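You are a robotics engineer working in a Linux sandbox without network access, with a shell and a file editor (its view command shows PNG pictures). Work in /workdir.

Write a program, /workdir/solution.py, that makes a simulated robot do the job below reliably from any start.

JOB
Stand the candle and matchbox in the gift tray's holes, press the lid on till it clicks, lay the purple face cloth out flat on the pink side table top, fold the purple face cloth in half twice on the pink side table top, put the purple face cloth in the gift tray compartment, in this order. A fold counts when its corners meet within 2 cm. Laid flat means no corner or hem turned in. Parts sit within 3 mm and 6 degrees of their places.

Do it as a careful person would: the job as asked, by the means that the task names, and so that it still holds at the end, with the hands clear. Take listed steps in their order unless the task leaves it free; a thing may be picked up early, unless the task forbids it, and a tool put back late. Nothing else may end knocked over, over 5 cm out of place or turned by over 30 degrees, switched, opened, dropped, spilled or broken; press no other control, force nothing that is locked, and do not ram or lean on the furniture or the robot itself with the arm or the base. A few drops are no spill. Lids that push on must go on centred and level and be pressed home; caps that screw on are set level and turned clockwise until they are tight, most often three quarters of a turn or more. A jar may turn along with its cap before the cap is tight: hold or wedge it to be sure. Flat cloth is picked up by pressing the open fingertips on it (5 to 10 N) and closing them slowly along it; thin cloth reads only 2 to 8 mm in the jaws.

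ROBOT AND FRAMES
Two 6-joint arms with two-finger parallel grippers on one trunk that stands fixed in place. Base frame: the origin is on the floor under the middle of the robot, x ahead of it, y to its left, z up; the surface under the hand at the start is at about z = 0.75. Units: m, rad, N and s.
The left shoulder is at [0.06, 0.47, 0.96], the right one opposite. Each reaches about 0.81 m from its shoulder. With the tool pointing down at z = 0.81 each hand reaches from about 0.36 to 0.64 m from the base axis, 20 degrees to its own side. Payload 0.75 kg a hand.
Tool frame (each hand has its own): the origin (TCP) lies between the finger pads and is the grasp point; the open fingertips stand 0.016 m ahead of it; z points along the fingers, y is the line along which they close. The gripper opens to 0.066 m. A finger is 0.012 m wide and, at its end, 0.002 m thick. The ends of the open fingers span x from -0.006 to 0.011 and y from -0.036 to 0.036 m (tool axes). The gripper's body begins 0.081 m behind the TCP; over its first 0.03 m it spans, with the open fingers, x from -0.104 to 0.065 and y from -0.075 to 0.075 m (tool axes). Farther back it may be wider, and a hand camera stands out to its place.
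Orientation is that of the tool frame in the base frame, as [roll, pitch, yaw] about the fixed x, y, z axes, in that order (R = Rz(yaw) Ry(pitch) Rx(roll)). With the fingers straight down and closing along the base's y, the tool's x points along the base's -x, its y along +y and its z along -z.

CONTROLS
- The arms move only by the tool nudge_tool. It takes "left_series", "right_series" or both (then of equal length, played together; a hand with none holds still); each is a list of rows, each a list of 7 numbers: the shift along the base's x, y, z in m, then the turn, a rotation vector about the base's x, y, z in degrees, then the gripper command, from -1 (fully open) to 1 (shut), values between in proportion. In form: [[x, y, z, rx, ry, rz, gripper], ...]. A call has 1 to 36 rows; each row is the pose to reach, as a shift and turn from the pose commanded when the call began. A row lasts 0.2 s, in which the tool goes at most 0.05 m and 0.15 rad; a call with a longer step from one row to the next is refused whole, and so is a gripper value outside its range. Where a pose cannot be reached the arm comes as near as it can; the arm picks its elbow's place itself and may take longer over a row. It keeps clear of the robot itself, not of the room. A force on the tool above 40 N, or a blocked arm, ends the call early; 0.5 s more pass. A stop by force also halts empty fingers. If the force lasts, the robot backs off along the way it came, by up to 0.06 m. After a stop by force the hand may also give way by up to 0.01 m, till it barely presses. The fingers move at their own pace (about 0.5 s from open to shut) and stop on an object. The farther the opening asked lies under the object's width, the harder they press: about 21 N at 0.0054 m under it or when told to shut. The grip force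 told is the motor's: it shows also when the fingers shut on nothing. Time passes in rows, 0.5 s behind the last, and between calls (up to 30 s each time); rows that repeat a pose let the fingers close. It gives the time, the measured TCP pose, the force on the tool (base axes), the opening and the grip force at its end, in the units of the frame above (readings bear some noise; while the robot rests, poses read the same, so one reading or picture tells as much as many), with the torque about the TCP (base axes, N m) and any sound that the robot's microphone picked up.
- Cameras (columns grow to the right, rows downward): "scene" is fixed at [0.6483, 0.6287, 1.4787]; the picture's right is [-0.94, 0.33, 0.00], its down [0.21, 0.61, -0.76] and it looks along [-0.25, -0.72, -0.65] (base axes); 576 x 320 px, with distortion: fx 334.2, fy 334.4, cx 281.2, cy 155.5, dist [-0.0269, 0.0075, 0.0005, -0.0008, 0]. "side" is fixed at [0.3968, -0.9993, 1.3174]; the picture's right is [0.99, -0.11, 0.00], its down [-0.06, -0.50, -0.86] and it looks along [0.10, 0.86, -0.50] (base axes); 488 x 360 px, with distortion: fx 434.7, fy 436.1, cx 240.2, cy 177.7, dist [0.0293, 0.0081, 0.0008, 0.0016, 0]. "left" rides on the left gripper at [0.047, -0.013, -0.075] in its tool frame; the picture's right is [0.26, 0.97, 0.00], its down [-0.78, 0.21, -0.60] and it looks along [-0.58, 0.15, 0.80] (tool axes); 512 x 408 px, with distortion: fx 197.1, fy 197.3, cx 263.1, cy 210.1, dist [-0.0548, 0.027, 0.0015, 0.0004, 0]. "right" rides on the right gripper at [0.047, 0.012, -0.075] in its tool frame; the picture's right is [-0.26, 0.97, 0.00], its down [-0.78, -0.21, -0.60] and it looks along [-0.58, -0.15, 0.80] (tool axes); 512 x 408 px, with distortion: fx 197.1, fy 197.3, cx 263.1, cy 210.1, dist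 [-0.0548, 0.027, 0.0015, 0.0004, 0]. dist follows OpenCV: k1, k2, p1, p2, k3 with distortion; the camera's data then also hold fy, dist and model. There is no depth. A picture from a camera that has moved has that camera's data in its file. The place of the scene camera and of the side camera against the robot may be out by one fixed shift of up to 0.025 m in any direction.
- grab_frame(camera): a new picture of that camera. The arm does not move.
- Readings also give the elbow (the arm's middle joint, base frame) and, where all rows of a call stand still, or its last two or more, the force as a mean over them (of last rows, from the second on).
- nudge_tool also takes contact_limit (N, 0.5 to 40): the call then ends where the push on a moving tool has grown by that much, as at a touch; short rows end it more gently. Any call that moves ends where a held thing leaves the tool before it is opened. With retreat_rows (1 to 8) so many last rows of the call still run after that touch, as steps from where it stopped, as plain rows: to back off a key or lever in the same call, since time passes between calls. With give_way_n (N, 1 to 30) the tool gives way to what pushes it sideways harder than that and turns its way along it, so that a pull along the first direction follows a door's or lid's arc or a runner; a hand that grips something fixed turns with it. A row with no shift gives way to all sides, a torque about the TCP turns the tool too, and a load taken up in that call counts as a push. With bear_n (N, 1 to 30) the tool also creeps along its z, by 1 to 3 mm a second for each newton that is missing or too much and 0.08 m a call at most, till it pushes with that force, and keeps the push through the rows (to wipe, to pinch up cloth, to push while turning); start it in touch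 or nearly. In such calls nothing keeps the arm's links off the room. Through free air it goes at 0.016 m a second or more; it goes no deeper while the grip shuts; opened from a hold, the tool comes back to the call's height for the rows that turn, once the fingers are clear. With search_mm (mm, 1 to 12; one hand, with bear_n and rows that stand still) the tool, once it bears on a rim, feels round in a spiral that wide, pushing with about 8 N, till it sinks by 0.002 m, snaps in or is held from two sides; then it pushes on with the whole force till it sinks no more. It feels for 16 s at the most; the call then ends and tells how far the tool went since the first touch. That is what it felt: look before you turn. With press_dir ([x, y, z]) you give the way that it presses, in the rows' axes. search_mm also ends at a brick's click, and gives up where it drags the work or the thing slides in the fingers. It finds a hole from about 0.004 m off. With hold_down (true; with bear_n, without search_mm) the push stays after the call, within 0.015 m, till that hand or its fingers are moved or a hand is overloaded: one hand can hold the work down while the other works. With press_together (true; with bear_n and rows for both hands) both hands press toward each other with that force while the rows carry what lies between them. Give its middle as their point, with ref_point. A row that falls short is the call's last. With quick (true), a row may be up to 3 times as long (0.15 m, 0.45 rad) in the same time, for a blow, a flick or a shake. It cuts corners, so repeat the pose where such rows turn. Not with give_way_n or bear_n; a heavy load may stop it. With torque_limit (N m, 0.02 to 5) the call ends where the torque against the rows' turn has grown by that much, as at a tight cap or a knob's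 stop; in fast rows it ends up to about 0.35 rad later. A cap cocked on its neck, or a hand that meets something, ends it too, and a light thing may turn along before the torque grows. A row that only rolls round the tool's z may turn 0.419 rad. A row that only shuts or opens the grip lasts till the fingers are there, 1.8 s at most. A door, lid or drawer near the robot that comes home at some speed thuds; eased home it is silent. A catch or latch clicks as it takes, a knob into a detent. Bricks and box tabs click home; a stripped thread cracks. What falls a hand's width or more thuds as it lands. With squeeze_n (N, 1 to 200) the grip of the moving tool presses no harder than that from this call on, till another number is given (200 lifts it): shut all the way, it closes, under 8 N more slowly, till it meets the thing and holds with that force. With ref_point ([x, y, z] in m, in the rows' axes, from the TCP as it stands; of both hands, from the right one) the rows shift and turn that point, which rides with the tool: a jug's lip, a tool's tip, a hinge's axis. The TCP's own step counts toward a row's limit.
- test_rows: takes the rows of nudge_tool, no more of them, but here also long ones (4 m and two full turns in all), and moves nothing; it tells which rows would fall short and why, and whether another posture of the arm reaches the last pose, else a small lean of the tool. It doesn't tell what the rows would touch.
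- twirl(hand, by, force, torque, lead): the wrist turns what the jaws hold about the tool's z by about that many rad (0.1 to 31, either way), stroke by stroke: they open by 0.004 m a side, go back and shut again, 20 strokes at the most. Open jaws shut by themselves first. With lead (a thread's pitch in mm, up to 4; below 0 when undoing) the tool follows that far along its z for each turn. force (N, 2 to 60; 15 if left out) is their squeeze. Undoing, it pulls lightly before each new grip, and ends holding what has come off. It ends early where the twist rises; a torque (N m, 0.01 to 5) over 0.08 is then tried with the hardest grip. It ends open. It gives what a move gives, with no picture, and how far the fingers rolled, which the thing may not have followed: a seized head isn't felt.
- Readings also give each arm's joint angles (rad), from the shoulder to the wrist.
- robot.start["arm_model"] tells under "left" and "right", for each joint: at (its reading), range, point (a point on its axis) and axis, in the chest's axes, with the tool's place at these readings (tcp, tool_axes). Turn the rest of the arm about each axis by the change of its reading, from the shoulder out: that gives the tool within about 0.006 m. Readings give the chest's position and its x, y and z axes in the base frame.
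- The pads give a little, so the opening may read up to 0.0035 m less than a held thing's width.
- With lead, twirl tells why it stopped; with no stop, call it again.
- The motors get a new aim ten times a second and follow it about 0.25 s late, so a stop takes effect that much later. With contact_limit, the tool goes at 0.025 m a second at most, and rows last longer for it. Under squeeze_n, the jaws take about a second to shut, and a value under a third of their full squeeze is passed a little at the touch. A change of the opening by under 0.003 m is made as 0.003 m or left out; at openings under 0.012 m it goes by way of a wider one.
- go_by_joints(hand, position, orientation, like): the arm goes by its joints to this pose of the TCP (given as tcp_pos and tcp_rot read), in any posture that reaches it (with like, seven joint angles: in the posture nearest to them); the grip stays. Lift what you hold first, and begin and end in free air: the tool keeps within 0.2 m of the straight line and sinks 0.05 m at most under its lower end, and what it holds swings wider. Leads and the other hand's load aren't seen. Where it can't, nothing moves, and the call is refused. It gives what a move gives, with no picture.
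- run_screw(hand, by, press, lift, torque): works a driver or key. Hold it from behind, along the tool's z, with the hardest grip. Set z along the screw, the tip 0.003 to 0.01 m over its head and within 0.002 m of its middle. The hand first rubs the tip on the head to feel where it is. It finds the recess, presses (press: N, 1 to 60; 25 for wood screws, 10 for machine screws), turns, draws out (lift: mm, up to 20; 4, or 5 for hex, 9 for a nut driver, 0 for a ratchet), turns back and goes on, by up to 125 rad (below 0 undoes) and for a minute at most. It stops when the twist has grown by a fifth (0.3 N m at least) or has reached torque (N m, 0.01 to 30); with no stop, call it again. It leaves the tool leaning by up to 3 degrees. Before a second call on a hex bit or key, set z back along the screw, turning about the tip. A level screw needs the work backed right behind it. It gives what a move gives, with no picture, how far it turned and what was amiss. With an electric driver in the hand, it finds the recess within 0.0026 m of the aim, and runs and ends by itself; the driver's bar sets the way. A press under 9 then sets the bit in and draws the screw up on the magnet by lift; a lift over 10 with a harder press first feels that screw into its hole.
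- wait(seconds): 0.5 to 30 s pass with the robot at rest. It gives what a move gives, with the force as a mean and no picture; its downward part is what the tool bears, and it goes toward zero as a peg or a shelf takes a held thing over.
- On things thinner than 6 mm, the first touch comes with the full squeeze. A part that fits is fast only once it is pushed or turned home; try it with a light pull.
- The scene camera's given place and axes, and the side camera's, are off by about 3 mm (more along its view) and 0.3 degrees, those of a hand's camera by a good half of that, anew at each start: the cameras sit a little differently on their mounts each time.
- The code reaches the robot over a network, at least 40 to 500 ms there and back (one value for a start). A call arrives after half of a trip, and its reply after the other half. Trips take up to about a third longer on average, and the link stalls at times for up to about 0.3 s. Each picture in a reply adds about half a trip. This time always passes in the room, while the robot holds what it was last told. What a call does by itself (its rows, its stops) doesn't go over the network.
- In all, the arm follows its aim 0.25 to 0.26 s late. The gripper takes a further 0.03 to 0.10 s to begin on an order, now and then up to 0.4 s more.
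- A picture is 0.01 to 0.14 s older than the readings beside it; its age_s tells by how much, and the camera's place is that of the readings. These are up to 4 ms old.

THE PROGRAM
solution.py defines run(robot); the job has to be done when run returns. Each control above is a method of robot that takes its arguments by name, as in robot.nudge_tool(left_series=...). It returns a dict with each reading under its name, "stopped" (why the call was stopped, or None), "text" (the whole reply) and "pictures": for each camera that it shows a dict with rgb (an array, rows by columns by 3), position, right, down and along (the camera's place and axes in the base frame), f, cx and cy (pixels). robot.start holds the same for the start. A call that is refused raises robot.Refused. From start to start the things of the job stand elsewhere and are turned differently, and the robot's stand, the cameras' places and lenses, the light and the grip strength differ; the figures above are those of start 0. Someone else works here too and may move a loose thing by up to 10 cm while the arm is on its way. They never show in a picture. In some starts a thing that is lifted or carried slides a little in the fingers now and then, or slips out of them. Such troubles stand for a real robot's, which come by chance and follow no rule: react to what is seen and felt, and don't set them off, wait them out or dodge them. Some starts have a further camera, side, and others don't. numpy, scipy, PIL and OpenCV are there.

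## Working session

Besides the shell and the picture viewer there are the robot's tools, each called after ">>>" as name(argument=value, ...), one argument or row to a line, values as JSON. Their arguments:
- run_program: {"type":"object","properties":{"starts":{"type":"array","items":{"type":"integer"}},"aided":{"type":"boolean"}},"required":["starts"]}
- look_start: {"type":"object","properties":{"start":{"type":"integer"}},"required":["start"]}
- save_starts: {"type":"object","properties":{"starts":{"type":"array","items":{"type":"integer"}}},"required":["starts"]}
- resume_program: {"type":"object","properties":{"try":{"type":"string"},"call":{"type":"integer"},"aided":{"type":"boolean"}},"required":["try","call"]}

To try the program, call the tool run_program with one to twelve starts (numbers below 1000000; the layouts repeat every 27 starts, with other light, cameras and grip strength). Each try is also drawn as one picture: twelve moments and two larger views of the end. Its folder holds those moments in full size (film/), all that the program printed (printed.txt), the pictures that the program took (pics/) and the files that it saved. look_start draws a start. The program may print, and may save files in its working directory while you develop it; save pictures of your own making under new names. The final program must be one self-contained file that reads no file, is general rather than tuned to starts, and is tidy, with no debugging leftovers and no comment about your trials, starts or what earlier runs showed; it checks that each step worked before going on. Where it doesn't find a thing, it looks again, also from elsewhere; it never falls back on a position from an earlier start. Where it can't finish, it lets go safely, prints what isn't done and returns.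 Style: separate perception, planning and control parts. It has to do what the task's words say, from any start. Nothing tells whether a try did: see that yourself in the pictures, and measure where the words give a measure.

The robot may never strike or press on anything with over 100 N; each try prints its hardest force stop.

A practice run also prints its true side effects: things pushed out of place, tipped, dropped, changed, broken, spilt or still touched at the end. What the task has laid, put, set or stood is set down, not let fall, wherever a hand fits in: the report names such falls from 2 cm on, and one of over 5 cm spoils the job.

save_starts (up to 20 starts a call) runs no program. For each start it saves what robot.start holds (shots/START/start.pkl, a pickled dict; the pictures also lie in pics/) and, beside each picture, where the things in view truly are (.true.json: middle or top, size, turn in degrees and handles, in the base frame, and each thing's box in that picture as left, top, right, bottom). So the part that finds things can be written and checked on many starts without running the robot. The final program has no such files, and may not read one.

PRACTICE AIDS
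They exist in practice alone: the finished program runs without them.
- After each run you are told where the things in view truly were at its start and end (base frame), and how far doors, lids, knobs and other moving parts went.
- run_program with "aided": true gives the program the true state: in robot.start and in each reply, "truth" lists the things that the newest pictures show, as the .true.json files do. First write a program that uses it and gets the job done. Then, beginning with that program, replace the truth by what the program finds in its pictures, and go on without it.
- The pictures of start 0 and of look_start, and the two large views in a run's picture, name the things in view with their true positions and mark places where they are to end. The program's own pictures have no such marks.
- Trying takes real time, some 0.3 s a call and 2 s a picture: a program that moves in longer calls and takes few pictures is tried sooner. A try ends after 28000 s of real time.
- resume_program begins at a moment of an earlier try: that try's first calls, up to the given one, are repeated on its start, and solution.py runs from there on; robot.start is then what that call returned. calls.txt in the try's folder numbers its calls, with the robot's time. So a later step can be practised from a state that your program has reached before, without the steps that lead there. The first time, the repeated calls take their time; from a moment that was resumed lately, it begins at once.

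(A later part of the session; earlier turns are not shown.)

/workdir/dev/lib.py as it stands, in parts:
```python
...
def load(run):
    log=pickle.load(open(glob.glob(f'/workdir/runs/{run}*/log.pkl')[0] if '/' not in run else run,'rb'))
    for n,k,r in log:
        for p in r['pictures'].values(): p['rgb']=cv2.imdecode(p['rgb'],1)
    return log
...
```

```bash
cd /workdir; cat dev/xlib.py dev/ylib.py dev/harness.py dev/lib.py dev/build.py dev/show.py dev/big.py dev/snaps.py dev/e2.py
```

```text
def startup(robot):
    w = World(robot.start); hands = Hands(robot, w); s = robot.start
    first = [w.hand_view(h, s['pictures'][h]) for h in SIDES]
    views = [View(s['pictures']['scene'])] + first
    w.find_table(views); w.find_tray(views)
    hands.travel({'left': hands.viewpoint('left', w.in_tray([0, 0.12]), 0.33), 'right': hands.viewpoint('right', w.in_tray([0.0, -0.2]), 0.4)})
    second = [w.hand_view(h, hands.picture(h)) for h in SIDES]
    note('calibrate', w.calibrate(first + second))
    for v in second: w.register([v])
    note('orient', w.orient_tray(second[1]), w.state[30:], truth('tray'))
    hands.travel({'left': hands.posture('left', np.array([0.38, 0.33, 0.98])), 'right': hands.viewpoint('right', w.in_tray([0.17, -0.02]), 0.4)})
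    hands.look('right'); note(w.state[30:])
    return w, hands
DATA = []
def cloth_truth(hands=None, tag='', cam='scene'):
    if hands: hands.picture(cam)
    c = truth('cloth')
    note('CLOTH', tag, c['lies_open'], c['top_z'], c['own_corners'])
    return np.array(c['own_corners'])
def keep(tag, views, near):
    c = truth('cloth')
    DATA.append((tag, [dict(rgb=cv2.imencode('.png', v.rgb)[1], pose=v.pose, focal=v.focal, centre=v.centre, dist=v.distortion, hidden=np.packbits(v.hidden)) for v in views], np.array(near), c))
    _pk.dump(DATA, open('data.pkl', 'wb'))
class _Replay:
    def __init__(s, log): s.log, s.n, s.start = log, 0, log[0][2]
    def __getattr__(s, name):
        def call(**kw):
            s.n += 1; return s.log[s.n][2]
        return call
def resume(robot, run, n):
    log = _pk.load(open(f'/workdir/runs/{run}/log.pkl', 'rb'))
    for _, _, r in log:
        for p in r['pictures'].values(): p['rgb'] = cv2.imdecode(p['rgb'], 1)
        for t in r.get('truth', []) or []: _TRUTH.setdefault(t['name'], t)
    rp = _Replay(log); w, hands = startup(rp)
    for name, kw, r in log[rp.n + 1:n + 1]:
        for t in r.get('truth', []) or []: _TRUTH[t['name']] = t
        if name == 'nudge_tool':
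            w.take_readings(r)
            for s in SIDES:
                if s + '_series' in kw: hands.gap[s] = (1 - kw[s + '_series'][-1][6]) / 2 * FULL_OPENING
        elif kw.get('camera') in SIDES: w.register([w.hand_view(kw['camera'], r['pictures'][kw['camera']])])
    hands.robot = robot; robot.start = log[0][2]
    return w, hands
def snap(hands, cam, tag):
    p = hands.picture(cam); w = hands.world
    SNAPS.append((tag, cam, cv2.imencode('.png', np.ascontiguousarray(p['rgb'][..., ::-1]))[1], View(p).project(np.array([w.tip(s) for s in SIDES])), truth('cloth')))
    _pk.dump(SNAPS, open('snaps.pkl', 'wb'))
SNAPS = []
def _T(): return np.array(truth('cloth')['own_corners'])
def _close(self, view, pinch, close):
    T = _T()[:, :2]; e = T - pinch.corner.point; k = np.argmin(np.linalg.norm(e, axis=1))
    note('CLOSE', pinch.side, 'corner', k, np.round(e[k] * 1e3), None if not close else (np.round((T[k] - close.corner.point) * 1e3), round(float(close.corner.doubt), 1)), 'lean', round(float(np.arccos(-pinch.pose[2, 2])), 2), 'yaw', round(float(np.degrees(yaw_of(pinch.pose)))))
def _survey(self, o, tag='survey'):
    keep(tag, o.views, self.near); c = truth('cloth'); note('SURVEY', tag, len(o.views), c['lies_open'], c['top_z'], np.round(self.measure(_T()[:, :2]) * 1e3).ravel())
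def _held(self, paths):
    self.tips = {s: self.world.tip(s) for s in paths}
    if getattr(self, 'snapping', 0): snap(self.hands, list(paths)[-1], f'{START} held')
ClothWork.dev_close, ClothWork.dev_survey, ClothWork.dev_held = _close, _survey, _held
ClothWork.dev_note = lambda self, *a: note(*a)
def order(self, c): return np.roll(c, -np.argmin(self.measure(c).sum(axis=1)), axis=0)
def _stage(self, tag, ends=None):
    if not getattr(self, 'snapping', 0): return
    snap(self.hands, getattr(self, 'snapcam', 'scene'), f'{START} {tag}')
    T = self.measure(_T()[self.idx, :2]); z = _T()[self.idx, 2] - 0.75
    tips = [np.r_[self.measure(self.world.tip(s)[:2]), self.world.tip(s)[2] - 0.75] for s in SIDES[::-1]]
    note('STAGE', tag, 'corners', *np.int32(np.c_[T, z] * 1e3), 'tips', *np.int32(np.array(tips) * 1e3), np.round([self.world.opening[s] * 1e3 for s in SIDES[::-1]], 1), '' if ends is None else np.int32(self.measure(np.array(ends)) * 1e3).ravel())
ClothWork.dev_stage = _stage


# ============================ development harness (never in the final file) ============================
import os as _os, pickle as _pk, sys as _sys, time as _tm, traceback as _tb
_TRUTH = {}
_LOGF = None
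def note(*a):
    print(*a, file=_LOGF, flush=True)
def truth(word):
    return next((t for n, t in _TRUTH.items() if word in n and 'compartment' not in n), None)
def true_pose(word):
    t = truth(word)
    return frame(turn(UP * np.radians(t['yaw'])), t['centre'])
class _Spy:
    def __init__(s, robot):
        s._r, s.log, s.Refused, s.start, s.n = robot, [], robot.Refused, robot.start, 0
        s._keep('start', {}, robot.start)
    def _keep(s, name, kw, r):
        for t in r.get('truth', []) or []: _TRUTH[t['name']] = t
        r = dict(r)
        r['pictures'] = {c: dict(p, rgb=cv2.imencode('.png', np.ascontiguousarray(p['rgb']))[1]) for c, p in r.get('pictures', {}).items()}
        s.log.append((name, kw, r))
    def __getattr__(s, name):
        f = getattr(s._r, name)
        def call(**kw):
            r = f(**kw); s.n += 1
            s._keep(name, kw, r)
            if name == 'nudge_tool':
                o = {k: v for k, v in kw.items() if 'series' not in k}
                d = ' | '.join(f"{h[0]} n{len(kw[h+'_series'])} {np.round(np.array(kw[h+'_series'][-1][:3])*1e3,1)} g{kw[h+'_series'][-1][6]:.2f} -> {r[h+'_tcp_pos']} F{r[h+'_wrist_force']} w{r[h+'_width']} {r[h+'_finger_force']}" for h in SIDES if h + '_series' in kw)
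                extra = [l for l in r['text'].split('\n') if not l.startswith(('left_', 'right_', 'chest', 't:')) and 'joints allow' not in l]
                note(f"  #{s.n} t{r['t']}", d, o or '', 'STOP ' + r['stopped'] if r['stopped'] else '', ' '.join(extra)[:400])
            else: note(f"  #{s.n} {name}", kw)
            return r
        return call
START = int(_os.getcwd().split('start')[-1].split('_')[0]) if 'start' in _os.getcwd() else -1
_main = run
def run(robot):
    global _LOGF
    _LOGF = open('trace.txt', 'w'); np.set_printoptions(precision=4, suppress=True, linewidth=200)
    spy = _Spy(robot); t0 = _tm.time()
    try:
        _main(spy)
    except Exception:
        note(_tb.format_exc()); print(_tb.format_exc()[-600:])
    finally:
        _pk.dump(spy.log, open('log.pkl', 'wb')); print('calls', spy.n, 'real', round(_tm.time() - t0))
import sys,glob,json,pickle,time
for _f in sorted(glob.glob('/workdir/dev/src/*.py')): exec(compile(open(_f).read(),_f,'exec'))
np.set_printoptions(precision=2,suppress=True,linewidth=200)
sys.path.insert(0,'/workdir/dev')
from mont import mont
def load(run):
    log=pickle.load(open(glob.glob(f'/workdir/runs/{run}*/log.pkl')[0] if '/' not in run else run,'rb'))
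    for n,k,r in log:
        for p in r['pictures'].values(): p['rgb']=cv2.imdecode(p['rgb'],1)
    return log
class Replay:
    """Feeds a run's logged replies to a program."""
    class Refused(Exception): pass
    class End(Exception): pass
    def __init__(s,log,hook=None):
        s.log=log; s.n=0; s.start=log[0][2]; s.truth={}; s._t(s.start)
    def _t(s,r):
        for t in r.get('truth',[]) or []: s.truth[t['name']]=t
    def __getattr__(s,name):
        def call(**kw):
            s.n+=1
            if s.n>=len(s.log) or s.log[s.n][0]!=name: raise Replay.End(f'{s.n} {name}')
            s._t(s.log[s.n][2]); return s.log[s.n][2]
        return call
def bgr(v,scale=1):
    return cv2.resize(np.ascontiguousarray(v.rgb[...,::-1]),None,fx=scale,fy=scale,interpolation=cv2.INTER_CUBIC)
def draw(im,uv,col,scale=1,closed=True,dots=False):
    P=np.round(((np.asarray(uv)+0.5)*scale-0.5)*16).astype(np.int32)
    if dots:
        for p in P: cv2.circle(im,tuple(map(int,p)),16,col,-1,cv2.LINE_AA,4)
    else: cv2.polylines(im,[P],closed,col,1,cv2.LINE_AA,4)
def crop(im,c,r):
    c=np.round(c).astype(int); p=cv2.copyMakeBorder(im,r,r,r,r,cv2.BORDER_CONSTANT)
    c=np.clip(c,0,[im.shape[1]-1,im.shape[0]-1])
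    return p[c[1]:c[1]+2*r,c[0]:c[0]+2*r].copy()
def plan_image(views,near,reach=0.25,cell=0.001,height=0.004):
    """Rectified picture, x up and y to the left; returns it and a function from plan to pixels."""
    span=np.arange(reach,-reach,-cell); X,Y=np.meshgrid(near[0]+span,near[1]+span,indexing='ij')
    grid=at_height(np.stack([X,Y],-1),height); im=np.zeros(X.shape+(3,),np.uint8)
    for v in views:
        uv=v.project(grid).astype(np.float32); seen=sample(v.hidden,uv,outside=1)==0
        im[seen]=cv2.remap(np.ascontiguousarray(v.rgb[...,::-1]),uv[...,0],uv[...,1],cv2.INTER_CUBIC)[seen]
    return im,lambda p:((np.array(near[:2])+reach-np.asarray(p)[...,:2])/cell)[...,::-1]
def show_outline(views,o,near,true=None,reach=0.22,cell=0.00125):
    im,f=plan_image(views,near,reach,cell)
    if o.area:
        for c in o.corners:
            col=(0,255,0) if c.doubt<3.5 else (0,255,255) if c.doubt<5.5 else (0,0,255)
            draw(im,f(np.array([c.point+unit(c.runs[0])*0.02,c.point,c.point+unit(c.runs[1])*0.02])),col,closed=False)
            cv2.putText(im,'%.1f'%c.doubt,tuple(np.int32(f(c.point-c.inward*0.018))+[-10,4]),0,0.4,col,1)
    if true is not None:
        for k,p in enumerate(true): cv2.circle(im,tuple(np.int32(np.round(f(p)))),3,(255,255,255),1); cv2.putText(im,str(k),tuple(np.int32(f(p))+[4,-4]),0,0.35,(255,255,255),1)
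    return im
def load_data(pattern):
    out=[]
    for f in sorted(glob.glob(f'/workdir/runs/{pattern}/data.pkl')):
        for i,(tag,vs,near,c) in enumerate(pickle.load(open(f,'rb'))):
            out.append((f.split('/')[-2].replace('_start','s')+f' {i} {tag}',vs,near,c))
    return out
def unpack(vs):
    out=[]
    for d in vs:
        P=d['pose']; v=View(dict(rgb=cv2.imdecode(d['rgb'],1),right=P[:3,0],down=P[:3,1],along=P[:3,2],position=P[:3,3],f=d['focal'][0],fy=d['focal'][1],cx=d['centre'][0],cy=d['centre'][1],dist=d['dist']))
        v.hidden=np.unpackbits(d['hidden'])[:v.hidden.size].reshape(v.hidden.shape)>0; out.append(v)
    return out
"""build.py [experiment files...] [--final]: writes solution.py"""
import sys,glob
args=[a for a in sys.argv[1:] if not a.startswith('--')]
parts=[open(f).read().rstrip('\n')+'\n' for f in sorted(glob.glob('/workdir/dev/src/*.py'))]
text='\n\n'.join(parts)
if '--final' not in sys.argv:
    text+=''.join('\n\n'+open(a).read() for a in args)+open('/workdir/dev/harness.py').read()
compile(text,'solution.py','exec')
open('/workdir/solution.py','w').write(text); print(len(text.split('\n')),'lines')
"""show.py PATTERN [cols] [first] [last] [tagfilter]: rectified cloth pictures with corners"""
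exec(open('/workdir/dev/lib.py').read())
a=sys.argv[1:]+[None]*5
D=load_data(a[0])
if a[4]: D=[d for d in D if any(t in d[0] for t in a[4].split(','))]
D=D[int(a[2] or 0):int(a[3] or 99)]
ims=[];L=[]
for tag,vs,near,c in D:
    V=unpack(vs); o=Outline(V,near)
    ims.append(show_outline(V,o,o.middle if o.area else near,np.array(c["own_corners"]),0.18,0.0017)); L.append(f"{tag} {c['lies_open']}")
mont(ims,'/workdir/dev/m.png',int(a[1] or 5),1.0,L); print(len(ims))
"""big.py PATTERN cols reach cell [first last filter]: enlarged rectified pictures with true corners"""
exec(open('/workdir/dev/lib.py').read())
a=sys.argv[1:]+[None]*5
D=load_data(a[0])
if a[6]: D=[d for d in D if any(t in d[0] for t in a[6].split(','))]
D=D[int(a[4] or 0):int(a[5] or 99)]
ims=[];L=[]
for tag,vs,near,c in D:
    V=unpack(vs); o=Outline(V,near); im,f=plan_image(V[::-1],o.middle if o.area else near,float(a[2]),float(a[3]))
    im=np.uint8(np.clip(im*(125/np.median(im[im.shape[0]//3:-im.shape[0]//3,im.shape[1]//3:-im.shape[1]//3].mean(2))),0,255))
    for k,p in enumerate(c['own_corners']): cv2.circle(im,tuple(np.int32(np.round(f(p)))),2,(255,255,255),1); cv2.putText(im,str(k),tuple(np.int32(f(p))+[4,-4]),0,0.35,(255,255,255),1)
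    ims.append(im); L.append(tag)
mont(ims,'/workdir/dev/m.png',int(a[1]),1.0,L); print(len(ims))
exec(open('/workdir/dev/lib.py').read())
S=[s for f in sorted(glob.glob(f'/workdir/runs/{sys.argv[1]}/snaps.pkl')) for s in pickle.load(open(f,'rb'))]
ims=[];L=[]
for tag,cam,png,uv,t in S:
    im=cv2.imdecode(png,1)
    if cam in SIDES: im=im[70:290,150:410]
    else: im=cv2.resize(crop(im,uv.mean(0)+[0,10],65),None,fx=2,fy=2,interpolation=cv2.INTER_CUBIC)
    ims.append(np.uint8(255*(im/255.)**0.7));L.append(tag)
mont(ims,'/workdir/dev/m.png',int(sys.argv[2]),1.0,L)
def run(robot):
    w = World(robot.start); hands = Hands(robot, w); s = robot.start
    views = [View(s['pictures']['scene'])] + [w.hand_view(h, s['pictures'][h]) for h in SIDES]
    w.find_table(views); w.find_tray(views)
    w.register('right', views[2]); w.register('left', views[1])
    hands.travel({'left': hands.viewpoint('left', w.in_tray([0, 0.12]), 0.33), 'right': hands.viewpoint('right', w.in_tray([0.0, -0.2]), 0.4)})
    hands.look('left'); v = hands.look('right'); note('orient', w.orient_tray(v), w.state[30:])
    hands.travel({'left': hands.posture('left', np.array([0.38, 0.33, 0.98])), 'right': hands.viewpoint('right', w.in_tray([0.17, -0.02]), 0.4)})
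    hands.look('right'); note(w.state[30:], truth('tray'))
    H = 'right'
    for solid, word, depth, place in ((CANDLE, 'candle', 0.024, ROUND_HOLE), (MATCHBOX, 'matchbox', 0.012, SLOT), (LID, 'lid', 0.010, ROUND_HOLE)):
        note('=====', word)
        pose = w.tray @ invert(on_table(*truth('tray')['centre'][:2], 0)) @ true_pose(word)
        az = w.linkage[H].azimuth(pose[:3, 3])
        def grasp(pose):
            yaw = az if solid.is_round else az + wrap(bearing(pose[:, 0]) - az, np.pi)
            return hands.posture(H, at_height(pose[:3, 3], solid.size[2] - depth), yaw, towards=az)
        hands.gap[H] = FULL_OPENING if solid.is_round else 0.035
        for back in (0.10, depth + 0.012):
            g = grasp(pose)
            hands.travel({H: shifted(g, -back * g[:3, 2])}, 0.06 if back < 0.1 else 0.11); v = hands.look(H)
            p2, share = fit_outline(v, solid, pose, [0.01, 0.01, 1e-4, 1e-4, 1e-4, 1e-4 if solid.is_round else 0.2], (10, 6, 3, 2))
            note('fit', back, twist_between(pose, p2) * 1e3, share, 'match', v.tray_match); pose = p2
        g = grasp(pose)
        hands.settle({H: shifted(g, -(depth + 0.006) * g[:3, 2])})
        hands.settle({H: g}, 0.001); note('miss', twist_between(w.tool(H), g) * 1e3)
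        hands.grip([H], 0, 2); v = hands.look(H)
        p2, share = fit_outline(v, solid, pose, [0.005, 0.005, 1e-3, 0.01, 0.01, 1e-4 if solid.is_round else 0.2])
        note('gripped', twist_between(pose, p2) * 1e3, share); held = invert(w.tool(H)) @ p2
        hands.follow({H: [shifted(w.tool(H), UP * 0.045)]}, 0.02); v = hands.look(H)
        free = [0.004, 0.004, 0.004, 0.1, 0.1, 1e-4 if solid.is_round else 0.1]
        p2, share = fit_outline(v, solid, w.tool(H) @ held, free)
        note('lifted', twist_between(w.tool(H) @ held, p2) * 1e3, share)
        base = 0.057 - 0.008 if solid is LID else TRAY_FLOOR
        rim = 0.057 if solid is LID else TRAY_HEIGHT
        yaw_now = bearing([w.tool(H)[1, 1], -w.tool(H)[0, 1]])
        want = w.linkage[H].azimuth(w.in_tray(place)) if solid.is_round else w.state[35] - np.pi / 2
        rot = turn(UP * (want - yaw_now)) @ pose[:3, :3]
        if not solid.is_round: rot = turn(UP * (w.state[35] + np.pi / 2 + np.pi * round((bearing(rot[:, 0]) - w.state[35] - np.pi / 2) / np.pi)))
        goal = lambda h: solid.resting(w.in_tray(place), rot, h) @ invert(held)
        hands.travel({H: goal(rim + 0.02)}, 0.09, 0.03)
        for h in (0.012, 0.004):
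            hands.settle({H: goal(rim + h)}, 0.001); v = hands.look(H)
            p2, share = fit_outline(v, solid, w.tool(H) @ held, free)
            note('over', h, twist_between(w.tool(H) @ held, p2) * 1e3, share, 'miss', twist_between(w.tool(H), goal(rim + h)) * 1e3, v.tray_match)
        hands.settle({H: goal(rim + 0.002)}, 0.0007, 4); note('miss', twist_between(w.tool(H), goal(rim + 0.002)) * 1e3)
        for k in range(2):
            hands.press(H, 6, 2.0); note('down', twist_between(w.tool(H), goal(base)) * 1e3, truth(word))
        hands.look(H)
        if solid is LID:
            hands.press(H, 25, 2.0); note('down', twist_between(w.tool(H), goal(base)) * 1e3, truth(word))
        elif twist_between(w.tool(H), goal(base))[2] < -0.005:
            hands.press(H, 10, 2.0, search_mm=4); note('search', twist_between(w.tool(H), goal(base)) * 1e3, truth(word))
        hands.grip([H], FULL_OPENING if solid.is_round else 0.03, 2)
        t = w.tool(H); hands.follow({H: [shifted(t, -0.06 * t[:3, 2])]}, 0.02); hands.look(H); note(truth(word))
```

```bash
cd /workdir; ls shots | tr '\n' ' '; python3 - <<'E'
import json,glob
for s in range(27):
    f=glob.glob(f'shots/{s}/pics/*scene*.true.json')
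    if not f: continue
    T=json.load(open(f[0])); T=T if isinstance(T,list) else T.get('things',T)
    out=[]
    for t in T:
        n=t['name']
        if any(k in n for k in('candle','matchbox','lid','cloth')) and 'compart' not in n: out.append(f"{n.split()[-1]} {t.get('centre',t.get('top'))[:2]}")
    print(s,*out)
E
python3 dev/build.py dev/xlib.py dev/ylib.py dev/e9.py
```

```text
0 1 10 11 12 13 14 15 16 17 18 19 2 20 21 22 23 24 25 26 27 28 29 3 30 31 32 33 34 35 36 37 38 39 4 5 6 7 8 9 0 candle [0.584, -0.228] matchbox [0.33, -0.478] lid [0.432, -0.414] cloth [0.615, -0.498]
1 candle [0.589, -0.046] matchbox [0.445, -0.405] lid [0.367, -0.4] cloth [0.598, -0.505]
2 candle [0.577, -0.106] matchbox [0.417, -0.405] lid [0.588, -0.258] cloth [0.511, -0.474]
3 candle [0.609, -0.122] matchbox [0.446, -0.404] lid [0.616, -0.286] cloth [0.622, -0.488]
4 candle [0.646, -0.11] matchbox [0.366, -0.434] lid [0.599, -0.24] cloth [0.55, -0.515]
5 candle [0.611, -0.149] matchbox [0.462, -0.452] lid [0.596, -0.263] cloth [0.589, -0.503]
6 candle [0.633, -0.135] matchbox [0.393, -0.534] lid [0.614, -0.313] cloth [0.603, -0.441]
7 candle [0.57, -0.055] matchbox [0.449, -0.411] lid [0.591, -0.218] cloth [0.605, -0.474]
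8 candle [0.396, -0.38] matchbox [0.302, -0.418] lid [0.561, -0.233] cloth [0.542, -0.493]
9 candle [0.572, -0.156] matchbox [0.58, -0.246] lid [0.628, -0.32] cloth [0.522, -0.507]
10 candle [0.572, -0.059] matchbox [0.33, -0.413] lid [0.536, -0.3] cloth [0.452, -0.496]
11 candle [0.619, -0.122] matchbox [0.317, -0.469] lid [0.604, -0.251] cloth [0.502, -0.498]
12 candle [0.64, -0.086] matchbox [0.347, -0.428] lid [0.588, -0.286] cloth [0.577, -0.506]
13 candle [0.597, -0.164] matchbox [0.432, -0.459] lid [0.618, -0.264] cloth [0.53, -0.464]
14 candle [0.649, -0.109] matchbox [0.323, -0.38] lid [0.637, -0.201] cloth [0.514, -0.456]
15 candle [0.663, -0.146] matchbox [0.371, -0.4] lid [0.603, -0.279] cloth [0.552, -0.462]
16 candle [0.594, -0.073] matchbox [0.34, -0.372] lid [0.61, -0.277] cloth [0.613, -0.489]
17 candle [0.548, -0.247] matchbox [0.355, -0.398] lid [0.586, -0.123] cloth [0.495, -0.488]
18 candle [0.615, -0.088] matchbox [0.627, -0.298] lid [0.604, -0.207] cloth [0.515, -0.473] tin [0.337, 0.639]
19 candle [0.594, -0.069] matchbox [0.342, -0.371] lid [0.43, -0.407] cloth [0.564, -0.435]
20 candle [0.539, -0.08] matchbox [0.388, -0.494] lid [0.527, -0.295] cloth [0.484, -0.473]
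21 candle [0.667, -0.186] matchbox [0.421, -0.473] lid [0.574, -0.276] cloth [0.618, -0.431]
22 candle [0.574, -0.143] matchbox [0.619, -0.243] lid [0.396, -0.371] cloth [0.537, -0.473]
23 candle [0.589, -0.076] matchbox [0.372, -0.411] lid [0.41, -0.492] cloth [0.604, -0.504]
24 candle [0.663, -0.263] matchbox [0.351, -0.375] lid [0.609, -0.164] cloth [0.567, -0.481]
25 candle [0.597, -0.189] matchbox [0.394, -0.396] lid [0.629, -0.289] cloth [0.594, -0.48]
26 candle [0.622, -0.094] matchbox [0.357, -0.4] lid [0.587, -0.227] cloth [0.585, -0.456]
1598 lines
```

>>> run_program(
  starts=[0,5,6,9,13,15,17,21,22,24,25,8],
  aided=true,
)

```text
start 0: the program ran to its end; ended at 491 s after 264 calls; force stops 0; side effects: none; picture: runs/017_start0/film.png
truly, at the start (base frame, m): lavender tin candle middle [0.584, -0.228, 0.776], turned -41.0 degrees; teal matchbox middle [0.33, -0.478, 0.768], turned 66.0 degrees; gold tin lid middle [0.432, -0.414, 0.758], turned -152.0 degrees; purple face cloth middle [0.615, -0.498, 0.77], its own corners [[0.635, -0.425, 0.756], [0.559, -0.487, 0.753], [0.598, -0.641, 0.753], [0.712, -0.435, 0.754]], 36% lying open; pink side table top top [0.533, -0.058, 0.75], turned -90.0 degrees; gift tray compartment top [0.412, -0.141, 0.755], turned -90.0 degrees; wooden gift tray middle [0.412, -0.18, 0.762], turned -90.0 degrees; toy frog middle [0.702, 0.053, 0.814], turned -104.0 degrees
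truly, at the end (base frame, m): lavender tin candle middle [0.584, -0.228, 0.776], turned -41.0 degrees; teal matchbox middle [0.33, -0.478, 0.768], turned 66.0 degrees; gold tin lid middle [0.432, -0.414, 0.758], turned -152.0 degrees; purple face cloth middle [0.501, 0.079, 0.762], its own corners [[0.559, 0.007, 0.764], [0.561, 0.007, 0.773], [0.565, 0.027, 0.775], [0.558, 0.005, 0.753]], 27% lying open; pink side table top top [0.533, -0.058, 0.75], turned -90.0 degrees; gift tray compartment top [0.412, -0.141, 0.755], turned -90.0 degrees; wooden gift tray middle [0.412, -0.18, 0.762], turned -90.0 degrees; toy frog middle [0.702, 0.053, 0.814], turned -104.0 degrees; toy mouse middle [0.708, 0.104, 0.803], turned -104.0 degrees; toy crab middle [0.698, 0.176, 0.797], turned -98.0 degrees; toy duck middle [0.71, 0.138, 0.792], turned -98.0 degrees; toy lamb middle [0.698, 0.212, 0.796], turned -98.0 degrees; toy pig middle [0.761, 0.099, 0.847], turned -104.0 degrees; toy chick middle [0.762, 0.148, 0.847], turned -104.0 degrees; pink bauble middle [0.655, 0.28, 0.785], turned -90.0 degrees; toy owl middle [0.762, 0.051, 0.846], turned -104.0 degrees
truly, parts that move: clear craft case lid turns from 0 (shut) to 170 (open) degrees: -0 at the start, -0 to -0 on the way, -0 at the end; bright pink case lid turns from 0 (shut) to 170 (open) degrees: 0 at the start, 0 to 0 on the way, 0 at the end; upper organiser drawer slides from 0 (shut) to 62 (open) mm: 0 at the start, 0 to 0 on the way, 0 at the end; pale pink case lid turns from 0 (shut) to 170 (open) degrees: 0 at the start, 0 to 0 on the way, 0 at the end; lower organiser drawer slides from 0 (shut) to 62 (open) mm: 0 at the start, 0 to 0 on the way, 0 at the end; tweezers leaf turns from 6 (shut) to 0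 (open) degrees: -0 at the start, -0 to -0 on the way, -0 at the end; pink table drawer slides from 0 (shut) to 210 (open) mm: 0 at the start, 0 to 0 on the way, 0 at the end
  File "solution.py", line 1593, in run
    _main(spy)
    ~~~~~^^^^^
  File "solution.py", line 1549, in run
    cw.PACK = ('edge', 'centre')[START // 2 % 2]; note('PACK', cw.PACK, cw.pack(order(cw, o.box())))
                                                                        ~~~~~~~^^^^^^^^^^^^^^^^^^^^
  File "solution.py", line 1414, in pack
    self.hover([pinch])
    ~~~~~~~~~~^^^^^^^^^
  File "solution.py", line 1142, in hover
    hands.gap.update({pinch.side: pinch.gap for pinch in pinches})
                      ^^^^^^^^^^
AttributeError: 'NoneType' object has no attribute 'side'

calls 264 real 821

start 5: the program ran to its end; ended at 487 s after 275 calls; force stops 0; side effects: none; picture: runs/017_start5/film.png
truly, at the start (base frame, m): lavender tin candle middle [0.611, -0.149, 0.776], turned -18.0 degrees; teal matchbox middle [0.462, -0.452, 0.768], turned -38.0 degrees; gold tin lid middle [0.596, -0.263, 0.758], turned -99.0 degrees; purple face cloth middle [0.589, -0.503, 0.773], its own corners [[0.588, -0.426, 0.753], [0.544, -0.511, 0.753], [0.623, -0.64, 0.753], [0.658, -0.42, 0.754]], 32% lying open; pink side table top top [0.533, -0.058, 0.75], turned -90.0 degrees; gift tray compartment top [0.412, -0.141, 0.755], turned -90.0 degrees; wooden gift tray middle [0.412, -0.18, 0.762], turned -90.0 degrees
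truly, at the end (base frame, m): lavender tin candle middle [0.611, -0.149, 0.776], turned -18.0 degrees; teal matchbox middle [0.462, -0.452, 0.768], turned -38.0 degrees; gold tin lid middle [0.596, -0.263, 0.758], turned -99.0 degrees; purple face cloth middle [0.505, 0.067, 0.762], its own corners [[0.564, -0.008, 0.767], [0.559, -0.009, 0.762], [0.562, -0.007, 0.757], [0.563, 0.007, 0.773]], 26% lying open; pink side table top top [0.533, -0.058, 0.75], turned -90.0 degrees; gift tray compartment top [0.412, -0.141, 0.755], turned -90.0 degrees; wooden gift tray middle [0.412, -0.18, 0.762], turned -90.0 degrees; toy frog middle [0.702, 0.053, 0.814], turned -104.0 degrees; toy mouse middle [0.708, 0.104, 0.803], turned -104.0 degrees; toy crab middle [0.698, 0.176, 0.797], turned -98.0 degrees; toy duck middle [0.71, 0.138, 0.792], turned -98.0 degrees; toy lamb middle [0.698, 0.212, 0.796], turned -98.0 degrees; toy pig middle [0.761, 0.099, 0.847], turned -104.0 degrees; toy chick middle [0.762, 0.148, 0.847], turned -104.0 degrees; pink bauble middle [0.655, 0.28, 0.785], turned -90.0 degrees; toy owl middle [0.762, 0.051, 0.846], turned -104.0 degrees
truly, parts that move: pink table drawer slides from 0 (shut) to 210 (open) mm: 0 at the start, 0 to 0 on the way, 0 at the end; clear craft case lid turns from 0 (shut) to 170 (open) degrees: -0 at the start, -0 to -0 on the way, -0 at the end; bright pink case lid turns from 0 (shut) to 170 (open) degrees: 0 at the start, 0 to 0 on the way, 0 at the end; pale pink case lid turns from 0 (shut) to 170 (open) degrees: 0 at the start, 0 to 0 on the way, 0 at the end; tweezers leaf turns from 6 (shut) to 0 (open) degrees: -0 at the start, -0 to -0 on the way, -0 at the end
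  File "solution.py", line 1593, in run
    _main(spy)
    ~~~~~^^^^^
  File "solution.py", line 1549, in run
    cw.PACK = ('edge', 'centre')[START // 2 % 2]; note('PACK', cw.PACK, cw.pack(order(cw, o.box())))
                                                                        ~~~~~~~^^^^^^^^^^^^^^^^^^^^
  File "solution.py", line 1414, in pack
    self.hover([pinch])
    ~~~~~~~~~~^^^^^^^^^
  File "solution.py", line 1142, in hover
    hands.gap.update({pinch.side: pinch.gap for pinch in pinches})
                      ^^^^^^^^^^
AttributeError: 'NoneType' object has no attribute 'side'

calls 275 real 911

start 6: the program ran to its end; ended at 403 s after 274 calls; force stops 0; side effects: none; picture: runs/017_start6/film.png
truly, at the start (base frame, m): lavender tin candle middle [0.633, -0.135, 0.776], turned -25.0 degrees; teal matchbox middle [0.393, -0.534, 0.768], turned -17.0 degrees; gold tin lid middle [0.614, -0.313, 0.758], turned -158.0 degrees; purple face cloth middle [0.603, -0.441, 0.771], its own corners [[0.589, -0.372, 0.756], [0.55, -0.466, 0.753], [0.669, -0.578, 0.753], [0.626, -0.353, 0.753]], 35% lying open; pink side table top top [0.533, -0.058, 0.75], turned -90.0 degrees; gift tray compartment top [0.412, -0.141, 0.755], turned -90.0 degrees; wooden gift tray middle [0.412, -0.18, 0.762], turned -90.0 degrees; toy frog middle [0.702, 0.053, 0.814], turned -104.0 degrees; toy mouse middle [0.708, 0.104, 0.803], turned -104.0 degrees; toy duck middle [0.71, 0.138, 0.792], turned -98.0 degrees; toy crab middle [0.698, 0.176, 0.797], turned -98.0 degrees; toy owl middle [0.762, 0.051, 0.846], turned -104.0 degrees; toy pig middle [0.761, 0.099, 0.847], turned -104.0 degrees; clear display stand middle [0.734, 0.126,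 0.783], turned -90.0 degrees; toy lamb middle [0.698, 0.212, 0.796], turned -98.0 degrees
truly, at the end (base frame, m): lavender tin candle middle [0.633, -0.135, 0.776], turned -25.0 degrees; teal matchbox middle [0.393, -0.534, 0.768], turned -17.0 degrees; gold tin lid middle [0.614, -0.313, 0.758], turned -158.0 degrees; purple face cloth middle [0.418, -0.164, 0.775], its own corners [[0.464, -0.234, 0.764], [0.467, -0.235, 0.758], [0.49, -0.177, 0.758], [0.473, -0.219, 0.781]], 22% lying open; pink side table top top [0.533, -0.058, 0.75], turned -90.0 degrees; gift tray compartment top [0.412, -0.141, 0.755], turned -90.0 degrees; small film bag middle [0.494, 0.506, 0.752]; pink glass bead middle [0.444, 0.567, 0.757], turned -50.0 degrees; steel tweezers middle [0.318, 0.592, 0.754], turned 1.0 degrees; snow globe middle [0.67, 0.475, 0.894], turned -90.0 degrees; wooden gift tray middle [0.412, -0.18, 0.762], turned -90.0 degrees; candle tin middle [0.337, 0.639, 0.763], turned -90.0 degrees; boxed eraser middle [0.656, 0.356, 0.782], turned -94.0 degrees; clear craft case lid middle [0.681, 0.341, 0.82], turned to -0.0 degrees (shut 0.0, open 170.0); upper organiser drawer middle [0.666, 0.477, 0.816], slid to 0.0 (shut 0.0, open 0.062); pink bauble middle [0.655, 0.28, 0.785], turned -90.0 degrees
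truly, parts that move: clear craft case lid turns from 0 (shut) to 170 (open) degrees: -0 at the start, -0 to -0 on the way, -0 at the end; upper organiser drawer slides from 0 (shut) to 62 (open) mm: 0 at the start, 0 to 0 on the way, 0 at the end; bright pink case lid turns from 0 (shut) to 170 (open) degrees: 0 at the start, 0 to 0 on the way, 0 at the end; pale pink case lid turns from 0 (shut) to 170 (open) degrees: 0 at the start, 0 to 0 on the way, 0 at the end; pink table drawer slides from 0 (shut) to 210 (open) mm: 0 at the start, 0 to 0 on the way, 0 at the end; tweezers leaf turns from 6 (shut) to 0 (open) degrees: -0 at the start, -0 to -0 on the way, -0 at the end
calls 274 real 742

start 9: the program ran to its end; ended at 520 s after 275 calls; force stops 0; side effects: none; picture: runs/017_start9/film.png
truly, at the start (base frame, m): lavender tin candle middle [0.572, -0.156, 0.776], turned -130.0 degrees; teal matchbox middle [0.58, -0.246, 0.768], turned -173.0 degrees; gold tin lid middle [0.628, -0.32, 0.758], turned -125.0 degrees; purple face cloth middle [0.522, -0.507, 0.772], its own corners [[0.511, -0.437, 0.754], [0.475, -0.531, 0.753], [0.571, -0.641, 0.753], [0.578, -0.413, 0.754]], 33% lying open; pink side table top top [0.533, -0.058, 0.75], turned -90.0 degrees; gift tray compartment top [0.412, -0.141, 0.755], turned -90.0 degrees; wooden gift tray middle [0.412, -0.18, 0.762], turned -90.0 degrees
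truly, at the end (base frame, m): lavender tin candle middle [0.572, -0.156, 0.776], turned -130.0 degrees; teal matchbox middle [0.58, -0.246, 0.768], turned -173.0 degrees; gold tin lid middle [0.628, -0.32, 0.758], turned -125.0 degrees; purple face cloth middle [0.498, 0.063, 0.763], its own corners [[0.558, -0.009, 0.761], [0.555, -0.013, 0.769], [0.561, 0.009, 0.773], [0.555, -0.011, 0.753]], 27% lying open; pink side table top top [0.533, -0.058, 0.75], turned -90.0 degrees; gift tray compartment top [0.412, -0.141, 0.755], turned -90.0 degrees; wooden gift tray middle [0.412, -0.18, 0.762], turned -90.0 degrees; toy frog middle [0.702, 0.053, 0.814], turned -104.0 degrees; toy mouse middle [0.708, 0.104, 0.803], turned -104.0 degrees; toy crab middle [0.698, 0.176, 0.797], turned -98.0 degrees; toy pig middle [0.761, 0.099, 0.847], turned -104.0 degrees; toy duck middle [0.71, 0.138, 0.792], turned -98.0 degrees; toy chick middle [0.762, 0.148, 0.847], turned -104.0 degrees; toy lamb middle [0.698, 0.212, 0.796], turned -98.0 degrees; toy owl middle [0.762, 0.051, 0.846], turned -104.0 degrees; toy bear middle [0.761, 0.199, 0.848], turned -104.0 degrees
truly, parts that move: clear craft case lid turns from 0 (shut) to 170 (open) degrees: -0 at the start, -0 to -0 on the way, -0 at the end; upper organiser drawer slides from 0 (shut) to 62 (open) mm: 0 at the start, 0 to 0 on the way, 0 at the end; bright pink case lid turns from 0 (shut) to 170 (open) degrees: 0 at the start, 0 to 0 on the way, 0 at the end; pale pink case lid turns from 0 (shut) to 170 (open) degrees: 0 at the start, 0 to 0 on the way, 0 at the end; pink table drawer slides from 0 (shut) to 210 (open) mm: 0 at the start, 0 to 0 on the way, 0 at the end; tweezers leaf turns from 6 (shut) to 0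 (open) degrees: -0 at the start, -0 to -0 on the way, -0 at the end
  File "solution.py", line 1593, in run
    _main(spy)
    ~~~~~^^^^^
  File "solution.py", line 1549, in run
    cw.PACK = ('edge', 'centre')[START // 2 % 2]; note('PACK', cw.PACK, cw.pack(order(cw, o.box())))
                                                                        ~~~~~~~^^^^^^^^^^^^^^^^^^^^
  File "solution.py", line 1414, in pack
    self.hover([pinch])
    ~~~~~~~~~~^^^^^^^^^
  File "solution.py", line 1142, in hover
    hands.gap.update({pinch.side: pinch.gap for pinch in pinches})
                      ^^^^^^^^^^
AttributeError: 'NoneType' object has no attribute 'side'

calls 275 real 904

start 13: the program ran to its end; ended at 552 s after 333 calls; force stops 0; side effects: none; picture: runs/017_start13/film.png
truly, at the start (base frame, m): lavender tin candle middle [0.597, -0.164, 0.776], turned 7.0 degrees; teal matchbox middle [0.432, -0.459, 0.768], turned -12.0 degrees; gold tin lid middle [0.618, -0.264, 0.758], turned -89.0 degrees; purple face cloth middle [0.53, -0.464, 0.771], its own corners [[0.507, -0.391, 0.757], [0.481, -0.494, 0.753], [0.599, -0.587, 0.753], [0.577, -0.368, 0.754]], 33% lying open; pink side table top top [0.533, -0.058, 0.75], turned -90.0 degrees; gift tray compartment top [0.412, -0.141, 0.755], turned -90.0 degrees; wooden gift tray middle [0.412, -0.18, 0.762], turned -90.0 degrees; toy frog middle [0.702, 0.053, 0.814], turned -104.0 degrees; toy mouse middle [0.708, 0.104, 0.803], turned -104.0 degrees; toy duck middle [0.71, 0.138, 0.792], turned -98.0 degrees; toy crab middle [0.698, 0.176, 0.797], turned -98.0 degrees; toy owl middle [0.762, 0.051, 0.846], turned -104.0 degrees; toy pig middle [0.761, 0.099, 0.847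], turned -104.0 degrees; toy lamb middle [0.698, 0.212, 0.796], turned -98.0 degrees; clear display stand middle [0.734, 0.126, 0.783], turned -90.0 degrees; pink bauble middle [0.655, 0.28, 0.785], turned -90.0 degrees
truly, at the end (base frame, m): lavender tin candle middle [0.597, -0.164, 0.776], turned 7.0 degrees; teal matchbox middle [0.432, -0.459, 0.768], turned -12.0 degrees; gold tin lid middle [0.618, -0.264, 0.758], turned -89.0 degrees; purple face cloth middle [0.507, 0.073, 0.762], its own corners [[0.572, 0.02, 0.77], [0.562, -0.001, 0.753], [0.557, -0.004, 0.762], [0.565, -0.001, 0.763]], 27% lying open; pink side table top top [0.533, -0.058, 0.75], turned -90.0 degrees; gift tray compartment top [0.412, -0.141, 0.755], turned -90.0 degrees; wooden gift tray middle [0.412, -0.18, 0.762], turned -90.0 degrees; toy frog middle [0.702, 0.053, 0.814], turned -104.0 degrees; toy mouse middle [0.708, 0.104, 0.803], turned -104.0 degrees; toy crab middle [0.698, 0.176, 0.797], turned -98.0 degrees; toy duck middle [0.71, 0.138, 0.792], turned -98.0 degrees; toy lamb middle [0.698, 0.212, 0.796], turned -98.0 degrees; toy pig middle [0.761, 0.099, 0.847], turned -104.0 degrees; pink bauble middle [0.655, 0.28, 0.785], turned -90.0 degrees; toy chick middle [0.762, 0.148, 0.847], turned -104.0 degrees; toy owl middle [0.762, 0.051, 0.846], turned -104.0 degrees
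truly, parts that move: pink table drawer slides from 0 (shut) to 210 (open) mm: 0 at the start, 0 to 0 on the way, 0 at the end; clear craft case lid turns from 0 (shut) to 170 (open) degrees: -0 at the start, -0 to -0 on the way, -0 at the end; tweezers leaf turns from 6 (shut) to 0 (open) degrees: -0 at the start, -0 to -0 on the way, -0 at the end; upper organiser drawer slides from 0 (shut) to 62 (open) mm: 0 at the start, 0 to 0 on the way, 0 at the end; bright pink case lid turns from 0 (shut) to 170 (open) degrees: 0 at the start, 0 to 0 on the way, 0 at the end; pale pink case lid turns from 0 (shut) to 170 (open) degrees: 0 at the start, 0 to 0 on the way, 0 at the end
  File "solution.py", line 1593, in run
    _main(spy)
    ~~~~~^^^^^
  File "solution.py", line 1549, in run
    cw.PACK = ('edge', 'centre')[START // 2 % 2]; note('PACK', cw.PACK, cw.pack(order(cw, o.box())))
                                                                        ~~~~~~~^^^^^^^^^^^^^^^^^^^^
  File "solution.py", line 1414, in pack
    self.hover([pinch])
    ~~~~~~~~~~^^^^^^^^^
  File "solution.py", line 1142, in hover
    hands.gap.update({pinch.side: pinch.gap for pinch in pinches})
                      ^^^^^^^^^^
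AttributeError: 'NoneType' object has no attribute 'side'

calls 333 real 944

start 15: the program ran to its end; ended at 500 s after 338 calls; force stops 0; side effects: none; picture: runs/017_start15/film.png
truly, at the start (base frame, m): lavender tin candle middle [0.663, -0.146, 0.776], turned 1.0 degrees; teal matchbox middle [0.371, -0.4, 0.768], turned -13.0 degrees; gold tin lid middle [0.603, -0.279, 0.758], turned -44.0 degrees; purple face cloth middle [0.552, -0.462, 0.77], its own corners [[0.533, -0.394, 0.754], [0.498, -0.489, 0.753], [0.619, -0.602, 0.753], [0.593, -0.352, 0.753]], 37% lying open; pink side table top top [0.533, -0.058, 0.75], turned -90.0 degrees; gift tray compartment top [0.412, -0.141, 0.755], turned -90.0 degrees; wooden gift tray middle [0.412, -0.18, 0.762], turned -90.0 degrees; toy frog middle [0.702, 0.053, 0.814], turned -104.0 degrees
truly, at the end (base frame, m): lavender tin candle middle [0.663, -0.146, 0.776], turned 1.0 degrees; teal matchbox middle [0.371, -0.4, 0.768], turned -13.0 degrees; gold tin lid middle [0.603, -0.279, 0.758], turned -44.0 degrees; purple face cloth middle [0.416, -0.161, 0.774], its own corners [[0.469, -0.227, 0.768], [0.469, -0.221, 0.763], [0.479, -0.217, 0.758], [0.475, -0.21, 0.774]], 21% lying open; pink side table top top [0.533, -0.058, 0.75], turned -90.0 degrees; gift tray compartment top [0.412, -0.141, 0.755], turned -90.0 degrees; wooden gift tray middle [0.412, -0.18, 0.762], turned -90.0 degrees; small film bag middle [0.493, 0.506, 0.752]; pink table drawer middle [0.427, 0.387, 0.675], slid to 0.0 (shut 0.0, open 0.21); steel tweezers middle [0.318, 0.592, 0.754], turned 1.0 degrees; snow globe middle [0.669, 0.475, 0.894], turned -90.0 degrees; tweezers leaf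 middle [0.305, 0.601, 0.755], turned to -0.0 degrees (shut 6.0, open 0.0); candle tin middle [0.337, 0.639, 0.763], turned -90.0 degrees; clear craft case lid middle [0.681, 0.341, 0.82], turned to -0.0 degrees (shut 0.0, open 170.0); upper organiser drawer middle [0.666, 0.477, 0.816], slid to 0.0 (shut 0.0, open 0.062); pink bauble middle [0.655, 0.28, 0.785], turned -90.0 degrees
truly, parts that move: pink table drawer slides from 0 (shut) to 210 (open) mm: 0 at the start, 0 to 0 on the way, 0 at the end; clear craft case lid turns from 0 (shut) to 170 (open) degrees: -0 at the start, -0 to -0 on the way, -0 at the end; upper organiser drawer slides from 0 (shut) to 62 (open) mm: 0 at the start, 0 to 0 on the way, 0 at the end; bright pink case lid turns from 0 (shut) to 170 (open) degrees: 0 at the start, 0 to 0 on the way, 0 at the end; tweezers leaf turns from 6 (shut) to 0 (open) degrees: -0 at the start, -0 to -0 on the way, -0 at the end; pale pink case lid turns from 0 (shut) to 170 (open) degrees: 0 at the start, 0 to 0 on the way, 0 at the end
calls 338 real 885

start 17: the program ran to its end; ended at 744 s after 386 calls; force stops 0; side effects: none; picture: runs/017_start17/film.png
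truly, at the start (base frame, m): lavender tin candle middle [0.548, -0.247, 0.776], turned -179.0 degrees; teal matchbox middle [0.355, -0.398, 0.768], turned -119.0 degrees; gold tin lid middle [0.586, -0.123, 0.758], turned -67.0 degrees; purple face cloth middle [0.495, -0.488, 0.773], its own corners [[0.477, -0.419, 0.756], [0.457, -0.518, 0.753], [0.565, -0.616, 0.753], [0.517, -0.406, 0.753]], 31% lying open; pink side table top top [0.483, -0.058, 0.75], turned -90.0 degrees; gift tray compartment top [0.362, -0.141, 0.755], turned -90.0 degrees; pink glass bead middle [0.394, 0.567, 0.757], turned -50.0 degrees; green glass bead middle [0.413, 0.587, 0.756], turned -10.0 degrees; purple glass bead middle [0.428, 0.574, 0.756], turned 50.0 degrees; yellow glass bead middle [0.425, 0.609, 0.756], turned -70.0 degrees; green resin bow middle [0.394, 0.593, 0.752], turned -110.0 degrees; brown resin bow middle [0.408, 0.61, 0.752], turned -15.0 degrees; cream glass bead middle [0.44, 0.604, 0.755], turned 30.0 degrees; grey glass bead middle [0.424, 0.626, 0.756], turned -90.0 degrees; curled wax shaving middle [0.371, 0.58, 0.751], turned 47.0 degrees; cream glass bead middle [0.406, 0.629, 0.755], turned 10.0 degrees
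truly, at the end (base frame, m): lavender tin candle middle [0.548, -0.247, 0.776], turned -179.0 degrees; teal matchbox middle [0.354, -0.398, 0.768], turned -120.0 degrees; gold tin lid middle [0.586, -0.123, 0.758], turned -67.0 degrees; purple face cloth middle [0.489, 0.084, 0.762], its own corners [[0.542, 0.011, 0.755], [0.563, 0.022, 0.753], [0.558, 0.022, 0.763], [0.562, 0.051, 0.777]], 28% lying open; pink side table top top [0.483, -0.058, 0.75], turned -90.0 degrees; gift tray compartment top [0.362, -0.141, 0.755], turned -90.0 degrees; wooden gift tray middle [0.362, -0.18, 0.762], turned -90.0 degrees; toy frog middle [0.652, 0.053, 0.814], turned -104.0 degrees; toy mouse middle [0.658, 0.104, 0.803], turned -104.0 degrees; toy crab middle [0.648, 0.176, 0.797], turned -98.0 degrees; toy duck middle [0.66, 0.138, 0.792], turned -98.0 degrees; toy lamb middle [0.648, 0.212, 0.796], turned -98.0 degrees; toy pig middle [0.711, 0.099, 0.847], turned -104.0 degrees; toy chick middle [0.712, 0.148, 0.847], turned -104.0 degrees; toy owl middle [0.712, 0.051, 0.846], turned -104.0 degrees; toy bear middle [0.711, 0.199, 0.848], turned -104.0 degrees
truly, parts that move: clear craft case lid turns from 0 (shut) to 170 (open) degrees: -0 at the start, -0 to -0 on the way, -0 at the end; bright pink case lid turns from 0 (shut) to 170 (open) degrees: 0 at the start, 0 to 0 on the way, 0 at the end; pale pink case lid turns from 0 (shut) to 170 (open) degrees: 0 at the start, 0 to 0 on the way, 0 at the end; upper organiser drawer slides from 0 (shut) to 62 (open) mm: 0 at the start, 0 to 0 on the way, 0 at the end; tweezers leaf turns from 6 (shut) to 0 (open) degrees: -0 at the start, -0 to -0 on the way, -0 at the end; lower organiser drawer slides from 0 (shut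) to 62 (open) mm: 0 at the start, 0 to 0 on the way, 0 at the end; pink table drawer slides from 0 (shut) to 210 (open) mm: 0 at the start, 0 to 0 on the way, 0 at the end
  File "solution.py", line 1593, in run
    _main(spy)
    ~~~~~^^^^^
  File "solution.py", line 1549, in run
    cw.PACK = ('edge', 'centre')[START // 2 % 2]; note('PACK', cw.PACK, cw.pack(order(cw, o.box())))
                                                                        ~~~~~~~^^^^^^^^^^^^^^^^^^^^
  File "solution.py", line 1414, in pack
    self.hover([pinch])
    ~~~~~~~~~~^^^^^^^^^
  File "solution.py", line 1142, in hover
    hands.gap.update({pinch.side: pinch.gap for pinch in pinches})
                      ^^^^^^^^^^
AttributeError: 'NoneType' object has no attribute 'side'

calls 386 real 1344

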